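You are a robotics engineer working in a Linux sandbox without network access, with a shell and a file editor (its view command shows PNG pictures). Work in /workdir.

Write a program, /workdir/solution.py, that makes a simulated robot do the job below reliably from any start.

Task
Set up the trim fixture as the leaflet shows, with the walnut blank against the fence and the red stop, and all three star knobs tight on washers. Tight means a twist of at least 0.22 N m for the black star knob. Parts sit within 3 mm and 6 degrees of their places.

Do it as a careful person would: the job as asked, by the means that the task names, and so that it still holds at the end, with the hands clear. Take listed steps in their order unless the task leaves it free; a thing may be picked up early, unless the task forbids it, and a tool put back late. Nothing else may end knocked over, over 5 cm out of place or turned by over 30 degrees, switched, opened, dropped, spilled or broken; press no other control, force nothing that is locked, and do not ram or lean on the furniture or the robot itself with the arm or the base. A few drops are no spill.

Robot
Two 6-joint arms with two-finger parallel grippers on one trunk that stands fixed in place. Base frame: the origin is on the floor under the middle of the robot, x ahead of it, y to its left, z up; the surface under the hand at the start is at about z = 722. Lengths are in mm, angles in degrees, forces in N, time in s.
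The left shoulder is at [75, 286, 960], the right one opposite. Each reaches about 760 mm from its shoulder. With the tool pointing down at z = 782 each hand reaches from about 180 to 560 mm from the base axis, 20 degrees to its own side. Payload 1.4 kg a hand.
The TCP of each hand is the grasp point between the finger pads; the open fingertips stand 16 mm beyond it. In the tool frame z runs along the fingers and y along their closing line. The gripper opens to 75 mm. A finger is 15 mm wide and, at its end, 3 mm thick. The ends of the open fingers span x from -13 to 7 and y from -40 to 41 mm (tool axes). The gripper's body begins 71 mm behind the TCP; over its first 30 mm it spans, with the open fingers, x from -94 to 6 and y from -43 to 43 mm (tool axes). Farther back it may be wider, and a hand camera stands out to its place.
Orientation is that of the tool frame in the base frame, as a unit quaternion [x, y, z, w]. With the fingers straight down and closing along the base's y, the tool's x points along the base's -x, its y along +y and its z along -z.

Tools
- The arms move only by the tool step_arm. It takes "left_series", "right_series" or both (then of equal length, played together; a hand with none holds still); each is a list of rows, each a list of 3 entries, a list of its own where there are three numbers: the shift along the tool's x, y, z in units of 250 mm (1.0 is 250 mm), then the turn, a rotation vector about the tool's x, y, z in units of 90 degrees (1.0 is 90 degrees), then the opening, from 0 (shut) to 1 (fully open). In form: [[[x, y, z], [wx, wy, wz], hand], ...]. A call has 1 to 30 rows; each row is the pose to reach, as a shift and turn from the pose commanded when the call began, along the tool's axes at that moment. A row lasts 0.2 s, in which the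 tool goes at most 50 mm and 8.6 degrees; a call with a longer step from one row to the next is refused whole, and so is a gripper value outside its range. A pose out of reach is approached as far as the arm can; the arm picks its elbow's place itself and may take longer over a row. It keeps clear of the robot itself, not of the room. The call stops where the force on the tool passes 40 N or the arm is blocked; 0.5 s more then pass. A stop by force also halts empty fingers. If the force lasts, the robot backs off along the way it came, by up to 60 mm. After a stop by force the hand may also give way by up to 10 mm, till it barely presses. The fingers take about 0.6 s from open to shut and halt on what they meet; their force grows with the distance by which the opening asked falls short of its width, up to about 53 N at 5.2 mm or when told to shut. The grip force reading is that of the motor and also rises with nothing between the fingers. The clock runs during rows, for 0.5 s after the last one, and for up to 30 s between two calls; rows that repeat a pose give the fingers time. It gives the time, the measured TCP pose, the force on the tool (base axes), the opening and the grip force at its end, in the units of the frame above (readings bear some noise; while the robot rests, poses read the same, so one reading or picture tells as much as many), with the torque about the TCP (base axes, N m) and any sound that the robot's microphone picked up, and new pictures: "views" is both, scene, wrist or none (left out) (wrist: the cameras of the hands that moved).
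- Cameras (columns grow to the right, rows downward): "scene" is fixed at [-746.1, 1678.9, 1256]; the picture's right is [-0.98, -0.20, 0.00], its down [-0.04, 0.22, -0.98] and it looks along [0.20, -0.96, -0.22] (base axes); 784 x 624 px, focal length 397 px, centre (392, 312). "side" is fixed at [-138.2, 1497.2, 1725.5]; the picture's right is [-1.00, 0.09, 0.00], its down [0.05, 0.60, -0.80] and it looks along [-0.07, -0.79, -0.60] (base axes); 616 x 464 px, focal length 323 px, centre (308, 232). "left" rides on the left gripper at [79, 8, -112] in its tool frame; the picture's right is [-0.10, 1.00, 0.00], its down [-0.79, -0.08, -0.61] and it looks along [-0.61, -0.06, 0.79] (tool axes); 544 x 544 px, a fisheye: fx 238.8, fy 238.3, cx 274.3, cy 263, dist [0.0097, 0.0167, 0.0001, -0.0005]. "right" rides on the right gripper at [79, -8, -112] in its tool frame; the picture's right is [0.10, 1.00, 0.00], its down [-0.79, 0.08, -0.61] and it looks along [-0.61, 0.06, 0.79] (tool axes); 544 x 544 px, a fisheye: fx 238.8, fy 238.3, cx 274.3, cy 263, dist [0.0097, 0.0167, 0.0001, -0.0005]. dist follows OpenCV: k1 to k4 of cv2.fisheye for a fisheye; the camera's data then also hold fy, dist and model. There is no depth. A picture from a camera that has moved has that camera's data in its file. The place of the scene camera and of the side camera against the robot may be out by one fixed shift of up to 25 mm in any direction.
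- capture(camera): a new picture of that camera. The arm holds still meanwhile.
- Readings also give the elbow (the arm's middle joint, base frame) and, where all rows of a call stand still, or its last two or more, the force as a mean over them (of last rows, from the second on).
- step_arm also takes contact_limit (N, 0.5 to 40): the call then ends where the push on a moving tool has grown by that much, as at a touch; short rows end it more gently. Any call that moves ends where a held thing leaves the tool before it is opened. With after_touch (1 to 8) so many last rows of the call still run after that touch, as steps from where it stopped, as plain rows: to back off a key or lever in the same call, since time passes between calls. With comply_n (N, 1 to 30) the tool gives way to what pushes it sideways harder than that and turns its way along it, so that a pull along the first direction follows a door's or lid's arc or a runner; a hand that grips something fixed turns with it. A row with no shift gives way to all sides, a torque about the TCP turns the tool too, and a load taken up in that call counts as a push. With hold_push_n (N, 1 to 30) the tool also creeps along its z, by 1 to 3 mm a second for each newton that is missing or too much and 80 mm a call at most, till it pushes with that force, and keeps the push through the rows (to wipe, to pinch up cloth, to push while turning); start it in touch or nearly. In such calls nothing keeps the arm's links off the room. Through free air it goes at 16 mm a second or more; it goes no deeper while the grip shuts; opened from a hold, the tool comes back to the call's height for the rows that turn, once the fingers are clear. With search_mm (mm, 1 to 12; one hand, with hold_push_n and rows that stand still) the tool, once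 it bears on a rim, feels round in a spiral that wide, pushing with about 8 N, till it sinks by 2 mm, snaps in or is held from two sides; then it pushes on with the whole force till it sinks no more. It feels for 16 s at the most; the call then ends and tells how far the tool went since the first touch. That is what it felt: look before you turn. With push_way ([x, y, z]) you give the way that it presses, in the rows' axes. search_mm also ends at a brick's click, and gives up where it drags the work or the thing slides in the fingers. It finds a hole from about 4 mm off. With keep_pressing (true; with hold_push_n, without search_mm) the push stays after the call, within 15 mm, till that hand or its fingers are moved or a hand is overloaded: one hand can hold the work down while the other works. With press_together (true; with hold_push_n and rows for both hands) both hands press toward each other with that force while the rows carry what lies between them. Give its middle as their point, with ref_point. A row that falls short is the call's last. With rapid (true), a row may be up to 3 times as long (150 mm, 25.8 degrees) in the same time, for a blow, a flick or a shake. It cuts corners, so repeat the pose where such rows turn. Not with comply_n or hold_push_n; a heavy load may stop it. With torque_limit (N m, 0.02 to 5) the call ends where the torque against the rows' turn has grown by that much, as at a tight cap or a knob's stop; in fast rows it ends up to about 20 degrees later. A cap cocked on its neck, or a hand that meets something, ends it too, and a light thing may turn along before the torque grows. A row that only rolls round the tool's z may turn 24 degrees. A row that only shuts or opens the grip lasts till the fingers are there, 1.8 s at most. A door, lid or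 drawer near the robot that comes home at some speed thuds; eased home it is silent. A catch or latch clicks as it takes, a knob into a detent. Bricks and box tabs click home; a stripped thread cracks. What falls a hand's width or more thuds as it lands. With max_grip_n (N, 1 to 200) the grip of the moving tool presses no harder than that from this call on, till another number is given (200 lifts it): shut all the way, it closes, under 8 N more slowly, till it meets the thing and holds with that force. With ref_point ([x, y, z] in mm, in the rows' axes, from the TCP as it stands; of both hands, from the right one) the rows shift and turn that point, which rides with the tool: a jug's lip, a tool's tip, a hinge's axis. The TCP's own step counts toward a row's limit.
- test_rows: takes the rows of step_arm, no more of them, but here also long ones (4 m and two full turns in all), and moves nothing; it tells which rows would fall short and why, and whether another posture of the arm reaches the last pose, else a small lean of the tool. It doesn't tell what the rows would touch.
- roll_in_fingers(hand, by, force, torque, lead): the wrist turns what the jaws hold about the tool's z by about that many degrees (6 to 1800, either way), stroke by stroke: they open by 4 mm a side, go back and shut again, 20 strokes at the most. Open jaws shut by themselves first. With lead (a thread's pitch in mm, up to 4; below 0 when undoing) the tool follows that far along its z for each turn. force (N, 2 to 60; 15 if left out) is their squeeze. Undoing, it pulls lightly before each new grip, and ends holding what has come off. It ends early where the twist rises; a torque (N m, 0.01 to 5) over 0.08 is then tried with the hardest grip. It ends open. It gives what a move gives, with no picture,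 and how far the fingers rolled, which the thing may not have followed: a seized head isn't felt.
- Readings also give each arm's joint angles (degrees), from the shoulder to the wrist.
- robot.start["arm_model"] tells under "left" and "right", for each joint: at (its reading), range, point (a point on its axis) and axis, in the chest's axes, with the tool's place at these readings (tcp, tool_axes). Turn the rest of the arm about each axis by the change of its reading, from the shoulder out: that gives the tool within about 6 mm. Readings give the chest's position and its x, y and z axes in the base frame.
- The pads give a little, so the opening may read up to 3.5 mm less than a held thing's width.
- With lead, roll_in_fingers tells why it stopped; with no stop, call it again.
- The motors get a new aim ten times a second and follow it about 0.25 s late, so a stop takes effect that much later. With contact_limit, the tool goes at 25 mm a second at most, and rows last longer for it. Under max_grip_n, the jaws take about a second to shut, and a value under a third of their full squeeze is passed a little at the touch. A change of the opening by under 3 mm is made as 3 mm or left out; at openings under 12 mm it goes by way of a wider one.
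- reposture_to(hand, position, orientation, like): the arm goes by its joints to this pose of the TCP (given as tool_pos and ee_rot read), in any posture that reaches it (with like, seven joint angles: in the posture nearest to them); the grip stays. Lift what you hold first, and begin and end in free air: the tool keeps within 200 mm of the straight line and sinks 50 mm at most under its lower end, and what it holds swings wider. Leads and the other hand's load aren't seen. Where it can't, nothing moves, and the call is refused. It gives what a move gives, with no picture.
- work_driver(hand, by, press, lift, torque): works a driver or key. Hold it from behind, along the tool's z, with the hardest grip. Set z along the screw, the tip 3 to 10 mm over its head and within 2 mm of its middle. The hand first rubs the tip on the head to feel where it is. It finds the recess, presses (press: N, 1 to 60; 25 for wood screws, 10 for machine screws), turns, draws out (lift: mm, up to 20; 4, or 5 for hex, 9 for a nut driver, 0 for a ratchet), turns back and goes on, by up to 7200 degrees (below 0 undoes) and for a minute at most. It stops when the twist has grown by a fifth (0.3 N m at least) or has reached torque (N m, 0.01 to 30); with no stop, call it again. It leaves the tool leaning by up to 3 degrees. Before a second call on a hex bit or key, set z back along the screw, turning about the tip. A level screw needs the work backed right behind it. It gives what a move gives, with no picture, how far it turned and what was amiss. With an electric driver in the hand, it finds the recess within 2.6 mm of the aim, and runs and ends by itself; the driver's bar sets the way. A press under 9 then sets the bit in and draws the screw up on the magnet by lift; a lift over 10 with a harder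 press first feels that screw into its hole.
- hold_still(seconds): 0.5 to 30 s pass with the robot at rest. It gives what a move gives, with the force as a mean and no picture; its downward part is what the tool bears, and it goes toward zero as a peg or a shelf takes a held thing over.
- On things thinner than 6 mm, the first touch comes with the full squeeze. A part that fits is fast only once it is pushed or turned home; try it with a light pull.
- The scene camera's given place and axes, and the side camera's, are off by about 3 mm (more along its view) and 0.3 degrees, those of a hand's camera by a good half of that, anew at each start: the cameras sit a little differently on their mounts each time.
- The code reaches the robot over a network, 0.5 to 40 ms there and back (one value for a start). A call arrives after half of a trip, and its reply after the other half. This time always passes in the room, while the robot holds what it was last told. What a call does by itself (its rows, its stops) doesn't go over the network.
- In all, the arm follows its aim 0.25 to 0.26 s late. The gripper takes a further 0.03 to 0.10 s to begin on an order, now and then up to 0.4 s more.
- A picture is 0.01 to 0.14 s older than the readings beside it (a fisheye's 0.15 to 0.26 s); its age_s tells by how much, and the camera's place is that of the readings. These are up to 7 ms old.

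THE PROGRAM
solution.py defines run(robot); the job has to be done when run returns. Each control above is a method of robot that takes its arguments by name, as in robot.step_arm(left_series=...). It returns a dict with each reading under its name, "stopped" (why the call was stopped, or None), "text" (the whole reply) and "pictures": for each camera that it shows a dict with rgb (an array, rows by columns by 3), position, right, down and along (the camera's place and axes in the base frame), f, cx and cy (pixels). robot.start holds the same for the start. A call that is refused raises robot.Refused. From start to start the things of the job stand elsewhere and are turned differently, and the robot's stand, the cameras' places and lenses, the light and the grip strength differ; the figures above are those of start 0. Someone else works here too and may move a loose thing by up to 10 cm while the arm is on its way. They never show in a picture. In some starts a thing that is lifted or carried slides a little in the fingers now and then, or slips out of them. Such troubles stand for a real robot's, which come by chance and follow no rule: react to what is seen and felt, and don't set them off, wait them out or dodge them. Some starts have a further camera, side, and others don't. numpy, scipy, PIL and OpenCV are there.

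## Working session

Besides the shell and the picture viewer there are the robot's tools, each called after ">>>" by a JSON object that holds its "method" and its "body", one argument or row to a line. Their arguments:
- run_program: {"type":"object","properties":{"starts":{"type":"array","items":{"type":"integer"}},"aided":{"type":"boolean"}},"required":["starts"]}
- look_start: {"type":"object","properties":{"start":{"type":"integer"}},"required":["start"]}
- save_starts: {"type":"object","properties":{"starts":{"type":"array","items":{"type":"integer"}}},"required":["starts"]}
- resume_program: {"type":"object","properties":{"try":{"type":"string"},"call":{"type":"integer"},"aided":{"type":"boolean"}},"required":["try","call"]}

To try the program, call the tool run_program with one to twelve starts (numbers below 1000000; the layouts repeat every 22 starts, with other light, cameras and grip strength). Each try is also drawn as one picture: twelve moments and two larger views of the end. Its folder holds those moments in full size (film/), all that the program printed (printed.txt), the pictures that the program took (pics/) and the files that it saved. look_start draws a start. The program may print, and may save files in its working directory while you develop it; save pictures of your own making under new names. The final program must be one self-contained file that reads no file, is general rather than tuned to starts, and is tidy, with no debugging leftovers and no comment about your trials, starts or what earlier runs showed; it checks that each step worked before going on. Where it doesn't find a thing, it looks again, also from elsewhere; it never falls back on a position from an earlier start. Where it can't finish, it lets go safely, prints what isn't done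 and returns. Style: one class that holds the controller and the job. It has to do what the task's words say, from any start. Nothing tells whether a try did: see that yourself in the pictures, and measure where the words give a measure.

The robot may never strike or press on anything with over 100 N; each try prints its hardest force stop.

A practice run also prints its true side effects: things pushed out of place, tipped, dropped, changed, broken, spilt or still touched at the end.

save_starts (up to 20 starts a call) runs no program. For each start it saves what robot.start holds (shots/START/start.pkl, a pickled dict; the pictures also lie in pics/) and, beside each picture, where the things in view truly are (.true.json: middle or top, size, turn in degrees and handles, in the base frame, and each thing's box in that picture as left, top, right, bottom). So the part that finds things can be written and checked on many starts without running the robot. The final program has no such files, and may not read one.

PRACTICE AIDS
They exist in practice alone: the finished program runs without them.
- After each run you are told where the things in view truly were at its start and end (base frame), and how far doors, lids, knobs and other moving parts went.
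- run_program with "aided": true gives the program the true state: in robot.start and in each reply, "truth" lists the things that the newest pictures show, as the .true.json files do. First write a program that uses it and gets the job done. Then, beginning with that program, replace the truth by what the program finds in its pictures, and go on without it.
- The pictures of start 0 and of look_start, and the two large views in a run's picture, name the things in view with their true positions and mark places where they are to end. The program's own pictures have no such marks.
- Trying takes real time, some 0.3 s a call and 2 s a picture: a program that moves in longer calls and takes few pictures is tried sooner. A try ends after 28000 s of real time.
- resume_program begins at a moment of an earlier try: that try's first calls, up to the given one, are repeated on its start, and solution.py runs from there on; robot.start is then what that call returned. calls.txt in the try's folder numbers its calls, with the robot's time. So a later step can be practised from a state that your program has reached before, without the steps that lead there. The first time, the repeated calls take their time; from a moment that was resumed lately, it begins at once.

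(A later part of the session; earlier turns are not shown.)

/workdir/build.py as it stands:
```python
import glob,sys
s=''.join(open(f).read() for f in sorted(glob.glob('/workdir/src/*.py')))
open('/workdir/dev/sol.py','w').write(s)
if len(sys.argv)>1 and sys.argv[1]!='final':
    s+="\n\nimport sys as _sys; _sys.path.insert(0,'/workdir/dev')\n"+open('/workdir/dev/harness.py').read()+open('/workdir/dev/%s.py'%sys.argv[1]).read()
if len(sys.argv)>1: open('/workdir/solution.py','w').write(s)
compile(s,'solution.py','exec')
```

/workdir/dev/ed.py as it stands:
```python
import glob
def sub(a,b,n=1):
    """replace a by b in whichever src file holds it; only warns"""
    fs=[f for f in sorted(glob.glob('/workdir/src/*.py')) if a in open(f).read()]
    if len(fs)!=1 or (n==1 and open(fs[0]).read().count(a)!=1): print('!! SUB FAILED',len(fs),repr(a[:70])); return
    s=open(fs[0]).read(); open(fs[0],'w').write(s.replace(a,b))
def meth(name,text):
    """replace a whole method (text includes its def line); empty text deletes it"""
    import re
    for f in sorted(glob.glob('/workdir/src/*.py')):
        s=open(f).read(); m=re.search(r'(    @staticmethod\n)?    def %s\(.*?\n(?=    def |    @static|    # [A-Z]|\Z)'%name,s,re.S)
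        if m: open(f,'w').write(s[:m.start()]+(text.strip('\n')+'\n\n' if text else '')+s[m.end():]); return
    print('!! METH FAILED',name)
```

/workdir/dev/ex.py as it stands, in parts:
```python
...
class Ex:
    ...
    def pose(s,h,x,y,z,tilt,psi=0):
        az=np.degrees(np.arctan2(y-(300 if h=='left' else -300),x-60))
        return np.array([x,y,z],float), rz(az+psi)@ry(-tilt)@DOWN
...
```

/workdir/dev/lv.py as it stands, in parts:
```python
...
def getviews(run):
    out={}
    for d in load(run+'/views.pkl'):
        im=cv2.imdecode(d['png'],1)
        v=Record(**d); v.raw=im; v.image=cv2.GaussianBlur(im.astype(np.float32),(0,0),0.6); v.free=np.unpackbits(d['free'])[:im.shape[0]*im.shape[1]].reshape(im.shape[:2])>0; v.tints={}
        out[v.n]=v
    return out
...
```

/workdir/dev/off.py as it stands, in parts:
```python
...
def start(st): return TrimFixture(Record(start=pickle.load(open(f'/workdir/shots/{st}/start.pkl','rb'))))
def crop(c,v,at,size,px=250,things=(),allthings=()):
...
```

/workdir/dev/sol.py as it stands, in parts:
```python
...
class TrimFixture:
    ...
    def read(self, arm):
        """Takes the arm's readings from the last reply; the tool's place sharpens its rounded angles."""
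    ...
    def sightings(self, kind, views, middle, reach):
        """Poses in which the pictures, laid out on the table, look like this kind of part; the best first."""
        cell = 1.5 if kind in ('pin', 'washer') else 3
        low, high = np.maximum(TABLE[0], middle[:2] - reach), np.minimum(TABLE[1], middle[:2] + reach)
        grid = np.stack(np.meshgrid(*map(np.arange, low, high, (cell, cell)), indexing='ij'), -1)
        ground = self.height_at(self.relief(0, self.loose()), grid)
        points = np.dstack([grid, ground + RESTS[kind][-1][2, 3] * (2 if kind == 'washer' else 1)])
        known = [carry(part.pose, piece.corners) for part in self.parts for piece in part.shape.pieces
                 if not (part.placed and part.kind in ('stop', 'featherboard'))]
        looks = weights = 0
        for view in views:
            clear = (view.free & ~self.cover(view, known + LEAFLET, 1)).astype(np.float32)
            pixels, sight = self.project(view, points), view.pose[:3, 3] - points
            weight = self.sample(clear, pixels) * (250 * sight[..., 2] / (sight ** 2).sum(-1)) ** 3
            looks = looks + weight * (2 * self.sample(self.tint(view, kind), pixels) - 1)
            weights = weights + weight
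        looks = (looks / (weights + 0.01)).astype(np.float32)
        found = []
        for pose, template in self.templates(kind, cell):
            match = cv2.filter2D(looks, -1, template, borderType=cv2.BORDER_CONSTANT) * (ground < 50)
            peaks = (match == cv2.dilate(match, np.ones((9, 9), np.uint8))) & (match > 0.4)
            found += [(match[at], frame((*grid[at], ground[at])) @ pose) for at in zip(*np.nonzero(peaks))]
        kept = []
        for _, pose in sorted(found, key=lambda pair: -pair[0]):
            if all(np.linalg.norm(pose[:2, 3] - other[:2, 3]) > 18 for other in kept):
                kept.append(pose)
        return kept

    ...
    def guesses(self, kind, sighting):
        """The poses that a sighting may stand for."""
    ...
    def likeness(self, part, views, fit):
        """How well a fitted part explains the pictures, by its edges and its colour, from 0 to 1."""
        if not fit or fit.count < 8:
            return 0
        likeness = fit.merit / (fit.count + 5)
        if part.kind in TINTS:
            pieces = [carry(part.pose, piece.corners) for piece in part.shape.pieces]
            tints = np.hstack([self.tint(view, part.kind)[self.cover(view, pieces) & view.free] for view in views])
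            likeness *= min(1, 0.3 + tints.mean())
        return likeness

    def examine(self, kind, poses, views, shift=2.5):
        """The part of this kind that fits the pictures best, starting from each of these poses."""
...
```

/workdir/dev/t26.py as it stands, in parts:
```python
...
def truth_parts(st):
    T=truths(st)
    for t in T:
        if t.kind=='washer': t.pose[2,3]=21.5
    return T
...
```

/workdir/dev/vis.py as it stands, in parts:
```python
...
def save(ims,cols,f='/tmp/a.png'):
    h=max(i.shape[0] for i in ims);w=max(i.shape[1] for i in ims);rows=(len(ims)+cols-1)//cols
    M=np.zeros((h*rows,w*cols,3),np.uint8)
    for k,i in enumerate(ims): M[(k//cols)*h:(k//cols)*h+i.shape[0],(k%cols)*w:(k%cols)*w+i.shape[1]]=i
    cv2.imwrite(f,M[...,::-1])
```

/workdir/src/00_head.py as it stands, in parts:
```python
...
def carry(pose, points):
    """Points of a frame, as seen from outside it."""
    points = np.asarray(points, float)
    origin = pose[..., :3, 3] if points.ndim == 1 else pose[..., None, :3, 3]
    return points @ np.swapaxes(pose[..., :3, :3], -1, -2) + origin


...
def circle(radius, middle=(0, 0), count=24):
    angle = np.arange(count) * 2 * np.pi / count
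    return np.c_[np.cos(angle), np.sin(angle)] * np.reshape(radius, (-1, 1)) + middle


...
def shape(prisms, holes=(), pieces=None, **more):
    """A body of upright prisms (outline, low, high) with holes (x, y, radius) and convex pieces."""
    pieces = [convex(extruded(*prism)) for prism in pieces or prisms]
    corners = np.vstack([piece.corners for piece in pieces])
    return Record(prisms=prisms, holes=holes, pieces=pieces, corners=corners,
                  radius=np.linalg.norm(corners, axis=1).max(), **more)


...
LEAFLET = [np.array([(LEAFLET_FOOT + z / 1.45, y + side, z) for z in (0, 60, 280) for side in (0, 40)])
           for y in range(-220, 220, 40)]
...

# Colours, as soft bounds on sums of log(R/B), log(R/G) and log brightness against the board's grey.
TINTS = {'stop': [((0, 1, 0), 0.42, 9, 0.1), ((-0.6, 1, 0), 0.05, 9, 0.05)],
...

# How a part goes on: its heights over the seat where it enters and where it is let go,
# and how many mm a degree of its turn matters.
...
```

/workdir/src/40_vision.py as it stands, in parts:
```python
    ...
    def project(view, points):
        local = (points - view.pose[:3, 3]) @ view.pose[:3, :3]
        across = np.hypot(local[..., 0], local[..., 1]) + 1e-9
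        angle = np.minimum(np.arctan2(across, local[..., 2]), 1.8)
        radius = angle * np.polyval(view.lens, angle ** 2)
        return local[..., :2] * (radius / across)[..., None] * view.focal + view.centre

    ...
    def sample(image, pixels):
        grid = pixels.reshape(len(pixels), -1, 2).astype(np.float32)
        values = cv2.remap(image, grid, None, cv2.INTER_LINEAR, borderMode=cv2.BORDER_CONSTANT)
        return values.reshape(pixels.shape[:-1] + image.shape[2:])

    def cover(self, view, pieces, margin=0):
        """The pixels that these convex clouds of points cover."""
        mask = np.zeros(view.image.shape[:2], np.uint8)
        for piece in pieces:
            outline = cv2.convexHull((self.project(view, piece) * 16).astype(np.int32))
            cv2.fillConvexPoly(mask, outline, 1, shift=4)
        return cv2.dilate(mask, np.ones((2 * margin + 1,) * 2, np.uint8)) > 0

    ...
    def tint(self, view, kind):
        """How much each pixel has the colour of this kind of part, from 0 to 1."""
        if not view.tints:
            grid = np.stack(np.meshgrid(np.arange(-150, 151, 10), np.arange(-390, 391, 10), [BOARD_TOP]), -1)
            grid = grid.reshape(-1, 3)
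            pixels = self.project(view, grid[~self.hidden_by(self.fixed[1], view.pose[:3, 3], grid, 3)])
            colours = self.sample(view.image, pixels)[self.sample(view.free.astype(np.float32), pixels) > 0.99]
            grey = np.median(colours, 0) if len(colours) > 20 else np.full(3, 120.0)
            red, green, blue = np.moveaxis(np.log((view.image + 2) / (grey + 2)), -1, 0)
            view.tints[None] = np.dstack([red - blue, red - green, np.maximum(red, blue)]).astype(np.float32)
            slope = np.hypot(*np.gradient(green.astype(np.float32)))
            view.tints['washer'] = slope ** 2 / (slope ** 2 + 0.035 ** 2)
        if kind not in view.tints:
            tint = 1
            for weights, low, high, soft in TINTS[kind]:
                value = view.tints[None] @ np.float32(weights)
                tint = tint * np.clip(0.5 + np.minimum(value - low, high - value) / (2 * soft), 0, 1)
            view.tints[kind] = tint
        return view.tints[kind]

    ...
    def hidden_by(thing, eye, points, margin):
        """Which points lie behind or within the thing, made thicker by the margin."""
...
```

View /tmp/a.png

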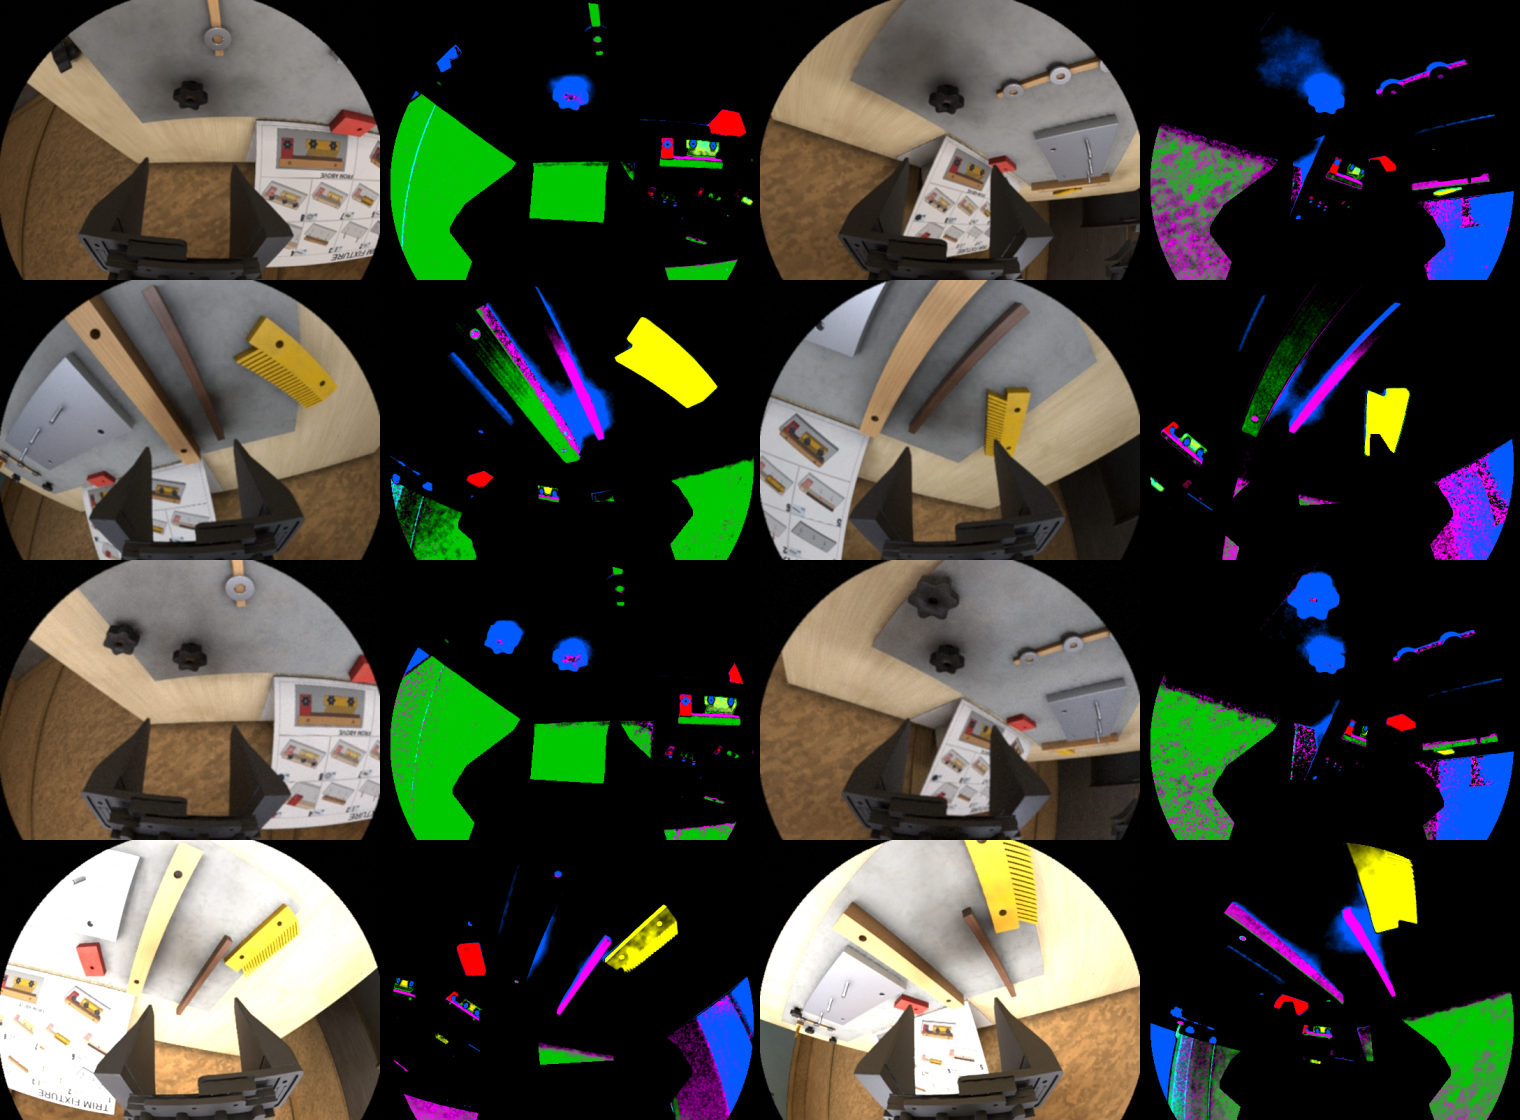

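```bash
cd /workdir/dev && export OMP_NUM_THREADS=1 OPENBLAS_NUM_THREADS=1 && cat > t28.py <<'E'
from t26 import *
rng=np.random.default_rng(0); D={}
runs=sorted(glob.glob('/workdir/runs/020*'))+sorted(glob.glob('/workdir/runs/017*'))+sorted(glob.glob('/workdir/runs/014*'))
for run in runs:
    st=int(run.split('start')[1]); V=getviews(run); c=start(st%22); T=truth_parts(st)
    for n,v in V.items():
        if n>=10 and '020' not in run: break
        c.tint(v,'stop'); F=v.tints[None]; eye=v.pose[:3,3]
        def add(name,P):
            ok=np.linalg.norm(P-eye,axis=1)<380
            for t in T+c.fixed: ok&=~c.hidden_by(t,eye,P,-0.4 if t.kind in name or t.kind in('board','plate') else 3)
            p=c.project(v,P); ok&=c.sample(v.free.astype(np.float32),p)>.99
            if ok.any(): D.setdefault(name,[]).append(c.sample(F,p[ok]))
        add('board',rng.uniform((-150,-390,12),(150,390,12),(60,3)))
        P=rng.uniform((-300,-500,0),(150,520,0),(80,3)); add('table',P[(np.abs(P[:,0])>170)|(np.abs(P[:,1])>410)])
        for t in T:
            if t.kind in('fence','blank'):
                h=t.shape.corners.max(0); add(t.kind+' top',carry(t.pose,rng.uniform((-90,2.5-h[1],h[2]),(90,h[1]-2.5,h[2]),(20,3))))
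                for s in(1,-1): add(t.kind+' side',carry(t.pose,rng.uniform((-90,s*h[1],4-h[2]),(90,s*h[1]+1e-6,h[2]-4),(10,3))))
            if t.kind=='knob' and t.tilt==0: add('knob',carry(t.pose,np.c_[circle(12,count=8),np.full(8,12)]))
D={k:np.vstack(v) for k,v in D.items()}; pickle.dump(D,open('col.pkl','wb'))
col={'board':(150,150,150),'table':(230,200,120),'fence top':(0,180,0),'fence side':(0,180,220),'blank top':(255,0,255),'blank side':(255,0,0),'knob':(0,0,255)}
ims=[]
for j,(lo,hi) in((1,(-.2,.7)),(2,(-2.5,1.2))):
    im=np.full((600,700,3),255,np.uint8)
    for k,A in D.items():
        A=A[rng.permutation(len(A))[:2500]]; x=((A[:,0]+.3)/1.6*700).astype(int).clip(0,699); y=(599-(A[:,j]-lo)/(hi-lo)*600).astype(int).clip(0,599); im[y,x]=col[k]; im[y,(x+1)%700]=col[k]
    for a in np.arange(-.2,1.3,.2): cv2.putText(im,'%.1f'%a,(int((a+.3)/1.6*700)-8,595),0,.4,(0,0,0))
    for a in np.arange(lo,hi,.1 if j==1 else .5): cv2.putText(im,'%.1f'%a,(0,int(599-(a-lo)/(hi-lo)*600)+4),0,.4,(0,0,0))
    ims.append(im)
save(ims,2)
E
python3 t28.py
```

```text
(no output)
```

View /tmp/a.png

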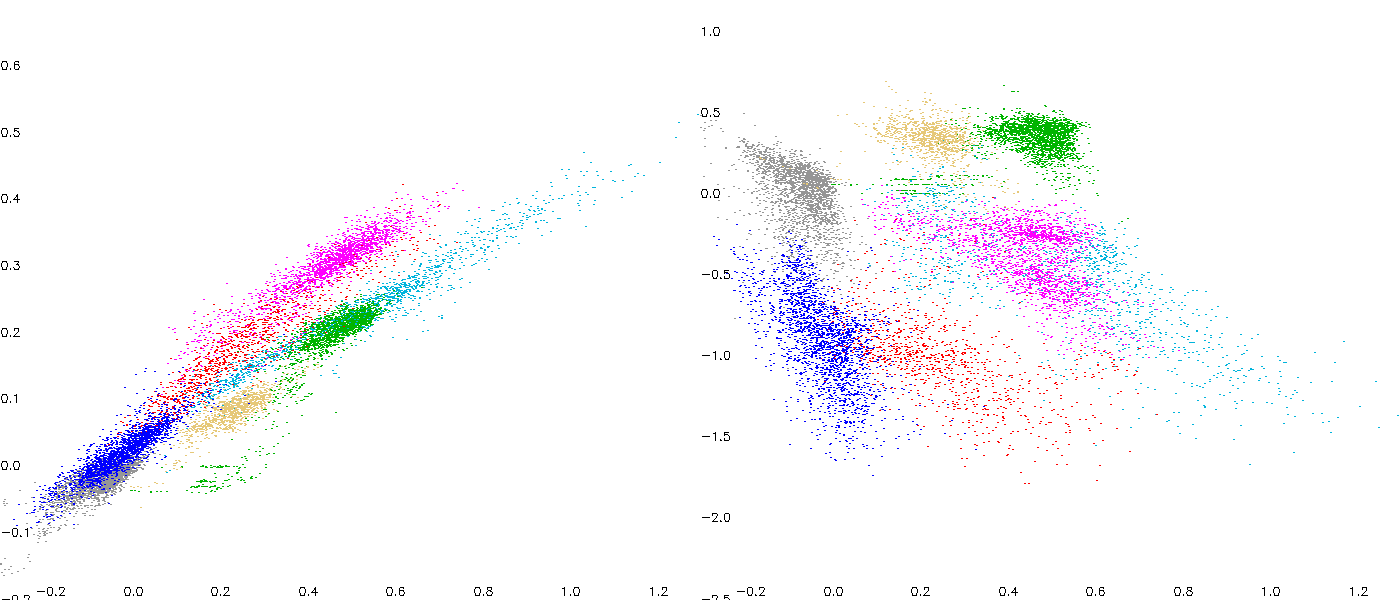

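```bash
cd /workdir && export OMP_NUM_THREADS=1 OPENBLAS_NUM_THREADS=1 && PYTHONPATH=dev python3 - <<'E'
from ed import *
import re
s=open('src/00_head.py').read()
a=s.index("# Colours, as soft"); b=s.index("# How a part goes on")
s=s[:a]+'''# Colours, as soft bounds on sums of log(R/B), log(R/G) and log brightness, all against the board's grey,
# and of log brightness against what lies around.
TINTS = {'stop': [((0, 1, 0, 0), 0.42, 9, 0.1), ((-0.6, 1, 0, 0), 0.05, 9, 0.05)],
         'featherboard': [((1, 0, 0, 0), 0.8, 9, 0.15), ((-0.09, 1, 0, 0), -9, 0.165, 0.025)],
         'fence': [((1, 0, 0, 0), 0.26, 1.1, 0.22), ((-0.36, 1, 0, 0), -9, 0.085, 0.025),
                   ((1.5, 0, 1, 0), -0.1, 9, 0.2)],
         'blank': [((0, 1, 0, 0), 0.08, 0.6, 0.04), ((-0.36, 1, 0, 0), 0.075, 0.25, 0.025),
                   ((1.2, 0, 1, 0), -9, 0.6, 0.1)],
         'pin': [((1, 0, 0, 0), 0.8, 9, 0.1), ((-0.09, 1, 0, 0), 0.09, 0.45, 0.03), ((0, 0, 1, 0), -1.3, 9, 0.2)],
         'knob': [((0, 0, 0, 1), -9, -0.45, 0.25), ((1, 0, 0, 0), -9, 0.4, 0.1)]}

'''+s[b:]
open('src/00_head.py','w').write(s)
sub("""            red, green, blue = np.moveaxis(np.log((view.image + 2) / (grey + 2)), -1, 0)
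            view.tints[None] = np.dstack([red - blue, red - green, np.maximum(red, blue)]).astype(np.float32)
            slope = np.hypot(*np.gradient(green.astype(np.float32)))
""","""            red, green, blue = np.moveaxis(np.log((view.image + 2) / (grey + 2)), -1, 0).astype(np.float32)
            bright = np.maximum(red, blue)
            around = cv2.morphologyEx(cv2.blur(bright, (5, 5)), cv2.MORPH_CLOSE, np.ones((65, 65), np.uint8))
            view.tints[None] = np.dstack([red - blue, red - green, bright, bright - around.clip(-0.6, 0.1)])
            slope = np.hypot(*np.gradient(green))
""")
sub("""            tints = np.hstack([self.tint(view, part.kind)[self.cover(view, pieces) & view.free] for view in views])
            likeness *= min(1, 0.3 + tints.mean())
""","""            inside, near = (np.hstack([self.tint(view, part.kind)[self.cover(view, pieces, margin) & view.free]
                                       for view in views]) for margin in (0, 6))
            outside = (near.sum() - inside.sum()) / (len(near) - len(inside) + 1)
            likeness *= np.clip(0.4 + inside.sum() / (len(inside) + 1) - outside, 0, 1)
""")
sub("known + LEAFLET, 1)","known + LEAFLET, 3)")
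E
python3 build.py; cd dev
(python3 t27.py 020_start11{0,1,2,3,4,5} 017_start{3,6} > /tmp/p1.txt 2>&1 & python3 t27.py 020_start1{17,18,21,22,28,30} 017_start{13,15,16} > /tmp/p2.txt 2>&1; wait); cat /tmp/p1.txt /tmp/p2.txt
```

```text
110 10s fe0.52 st0.58 fe0.52!e26,t89/0,y0 bl0.57 kn0.53 kn0.47 kn0.35 pi0.46 pi0.37 wa0.63 wa0.49 wa0.39
     close 4s kn0.43 kn0.54 wa0.53 st0.52 kn0.51 bl0.67 fe0.58
111 10s fe0.61 st0.62 fe0.62 bl0.67 kn0.51 kn0.42 kn0.41 pi0.38 pi0.33 wa0.66 wa0.48 wa0.42
     close 4s kn0.30 kn0.51 wa0.52 kn0.55 st0.55 bl0.57 fe0.46
112 9s fe0.51 st0.54 fe0.53 bl0.62 kn0.46 kn0.40 kn0.40 pi0.43 pi0.34 wa0.63 wa0.51 wa0.40
     close 4s kn0.41 MISS knob wa0.57 kn0.37 st0.50 bl0.55 fe0.52
113 9s fe0.49 st0.55 fe0.50 bl0.50 kn0.52 kn0.50 kn0.41 pi0.42 pi0.36 wa0.59 wa0.47 wa0.42
     close 4s kn0.53 kn0.54 wa0.54 kn0.47 st0.50 bl0.50 fe0.45
114 9s fe0.54!e2,t0/0,y0 st0.47 fe0.59 bl0.65 kn0.44 kn0.41 kn0.41 pi0.36 pi0.30 wa0.66 wa0.47 wa0.36
     close 3s kn0.35 kn0.15!e8,t90/0,y-2 wa0.63 kn0.52 st0.53 bl0.52 fe0.52
115 8s fe0.63 st0.59 fe0.61 bl0.70 kn0.50 kn0.48 kn0.37 pi0.44 pi0.39 wa0.61 wa0.48 wa0.41
     close 3s kn0.58 kn0.47 wa0.54 st0.62 kn0.38 bl0.55 fe0.53
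3 9s fe0.56 st0.65 fe0.59!e37,t89/0,y0 bl0.58 kn0.51 kn0.50 kn0.43 pi0.51 pi0.39 wa0.62 wa0.48 wa0.44
6 9s fe0.48 st0.58 fe0.55 bl0.52 kn0.50 kn0.50 kn0.49 pi0.38 pi0.34 wa0.60 wa0.43 wa0.43
117 11s fe0.52 st0.66 fe0.53 bl0.60 kn0.51 kn0.51 kn0.40 pi0.45 pi0.40 wa0.59 wa0.50 wa0.41
     close 4s kn0.52 kn0.57 wa0.54 st0.59 kn0.55 bl0.54 fe0.53
118 9s fe0.39!e7,t6/9,y0 st0.55 fe0.61!e21,t89/0,y0 bl0.65 kn0.50 kn0.46 kn0.46 pi0.40 pi0.29 wa0.63 wa0.45 wa0.37
     close 4s kn0.38 kn0.47 wa0.59 kn0.45 st0.50 bl0.58 fe0.60
121 9s fe0.63 st0.54 fe0.61 bl0.61 kn0.51 kn0.42 kn0.42 pi0.39 pi0.37 wa0.60 wa0.46 MISS washer
     close 4s kn0.34 kn0.44 wa0.59 kn0.52 st0.63 bl0.60!e42,t0/0,y0 fe0.63
122 9s fe0.66 st0.54 fe0.57 bl0.64 kn0.48 kn0.48 kn0.47 pi0.35 pi0.32 wa0.60 wa0.46 wa0.37
     close 4s kn0.52 kn0.54 wa0.60 st0.54 kn0.56 bl0.55 fe0.60
128 9s fe0.64 st0.59 fe0.64 bl0.67 kn0.48 kn0.43 kn0.40 pi0.46 pi0.36 wa0.64 wa0.49 wa0.41
     close 3s kn0.32 kn0.52 wa0.57 kn0.52 st0.58 bl0.59 fe0.50
130 8s fe0.65 st0.60 fe0.63 bl0.66 kn0.47 kn0.41 kn0.38 pi0.51 pi0.36 wa0.62 wa0.45 wa0.39
     close 3s kn0.39 kn0.47 wa0.58 kn0.49 st0.54 bl0.52 fe0.59
13 8s fe0.45 st0.58 fe0.24 bl0.57 kn0.49 kn0.45 kn0.41 pi0.42 pi0.37 wa0.63 wa0.48 wa0.43
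15 9s fe0.61 st0.60 fe0.58 bl0.62 kn0.54 kn0.53 kn0.50 pi0.46 pi0.40 wa0.60 wa0.47 wa0.44
16 9s fe0.48 st0.62 fe0.56!e4,t0/0,y0 bl0.60!e4,t0/0,y0 kn0.53 kn0.52 kn0.51 pi0.52 pi0.39 wa0.59 wa0.48 wa0.45
```

```bash
cd /workdir/dev && export OMP_NUM_THREADS=1 OPENBLAS_NUM_THREADS=1 && python3 - <<'E'
from t26 import *
V=getviews('/workdir/runs/020_start110'); c=start(0); T=truth_parts(110); views=[V[i] for i in range(10)]
c.parts=[t for t in T if t.kind in('stop','featherboard')]
S=c.sightings('fence',views,np.zeros(3),700); print([p[:3,3] for p in S])
for g in c.guesses('fence',S[0])+[[t for t in T if t.kind=='fence'][0].pose]:
    b=c.examine('fence',[g],views); print(g[:3,3],g[2,2].round(),'->',b.pose[:3,3],round(b.likeness,3))
V=getviews('/workdir/runs/020_start112'); c=start(2); T=truth_parts(112); k=[t for t in T if t.kind=='knob' and t.pose[0,3]>80][0]; c.parts=[t for t in T if t is not k]
S=c.sightings('knob',[V[12],V[13]],k.pose[:3,3],53); print([p[:3,3] for p in S],k.pose[:3,3])
for vs in([V[12]],[V[13]],[V[12],V[13]]):
    b=c.examine('knob',[k.pose],vs); print(b.pose[:3,3],b.likeness)
save([crop(c,V[n],k.pose[:3,3],90,300,[k]*o) for n in(12,13) for o in(0,1)],4)
E
```

```text
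[array([  0., 208.,  27.]), array([ 48., 208.,  27.]), array([117., 217.,  27.]), array([ -12., -413.,   15.]), array([-99., 217.,  27.]), array([-72., 214.,  27.]), array([ 75., 199.,  27.]), array([-99., 196.,  27.]), array([ -84., -440.,   15.]), array([150., -56.,  27.]), array([150.,  -2.,  27.])]
[-36. 208.  27.] 1.0 -> [-36.85 206.19  28.16] 0.436
[-24. 208.  27.] 1.0 -> [-24.28 206.19  28.22] 0.425
[-12. 208.  27.] 1.0 -> [ -0.07 206.    27.49] 0.459
[  0. 208.  27.] 1.0 -> [  0.01 205.93  27.47] 0.454
[ 12. 208.  27.] 1.0 -> [  0.09 205.93  27.45] 0.453
[ 24. 208.  27.] 1.0 -> [ 23.88 206.23  28.3 ] 0.393
[ 36. 208.  27.] 1.0 -> [ 34.78 206.38  28.45] 0.411
[-36. 208.  27.] 0.0 -> [-36.33 206.2   28.12] 0.444
[-24. 208.  27.] 0.0 -> [-24.07 206.2   28.22] 0.442
[-12. 208.  27.] 0.0 -> [  0.16 206.02  27.47] 0.433
[  0. 208.  27.] 0.0 -> [  0.26 205.97  27.46] 0.43
[ 12. 208.  27.] 0.0 -> [ 12.25 205.97  27.59] 0.387
[ 24. 208.  27.] 0.0 -> [ 23.88 206.24  28.31] 0.412
[ 36. 208.  27.] 0.0 -> [ 34.86 206.25  28.36] 0.405
[  0. 205.  27.] 1.0 -> [ -0.   205.92  27.5 ] 0.453
[array([ 101., -298.,   24.])] [  91. -299.   24.]
[  90.84 -299.1    23.92] 0.43091381897902614
[  90.93 -299.2    23.89] 0.40690133050432903
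[  90.99 -299.13   23.8 ] 0.4362024144099424
```

View /tmp/a.png

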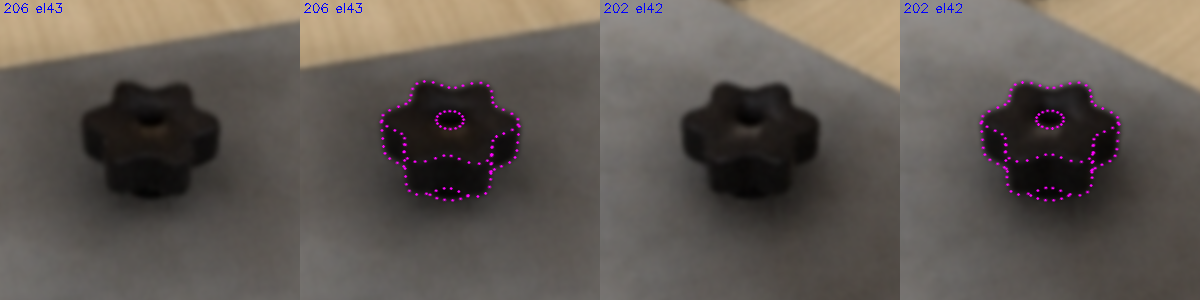

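```bash
cd /workdir; ls src dev; wc -l src/*.py
```

```text
dev:
G.pkl
__pycache__
ba.py
ba2.py
cal0.pkl
cal5.pkl
col.pkl
e1.py
e2.py
e3.py
e5.py
ed.py
edges.py
ex.py
harness.py
k1.py
k2.py
kin.py
lg.sh
lv.py
mv.py
off.py
om.py
plot.py
sol.py
startviews.pkl
sv.py
t1.py
t10.py
t11.py
t12.py
t13.py
t14.py
t15.py
t16.py
t17.py
t18.py
t19.py
t2.py
t20.py
t21.py
t22.py
t23.py
t24.py
t25.py
t26.py
t27.py
t28.py
t3.py
t4.py
t5.py
t6.py
t7.py
t8.py
t9.py
tr.py
tr2.py
tv.py
views.pkl
vis.py

src:
00_head.py
10_init.py
20_kin.py
30_motion.py
40_vision.py
45_find.py
50_plan.py
60_handle.py
62_parts.py
70_job.py
90_run.py
  209 src/00_head.py
   39 src/10_init.py
  102 src/20_kin.py
  140 src/30_motion.py
  269 src/40_vision.py
  105 src/45_find.py
  164 src/50_plan.py
   38 src/60_handle.py
  196 src/62_parts.py
   15 src/70_job.py
    3 src/90_run.py
 1280 total
```

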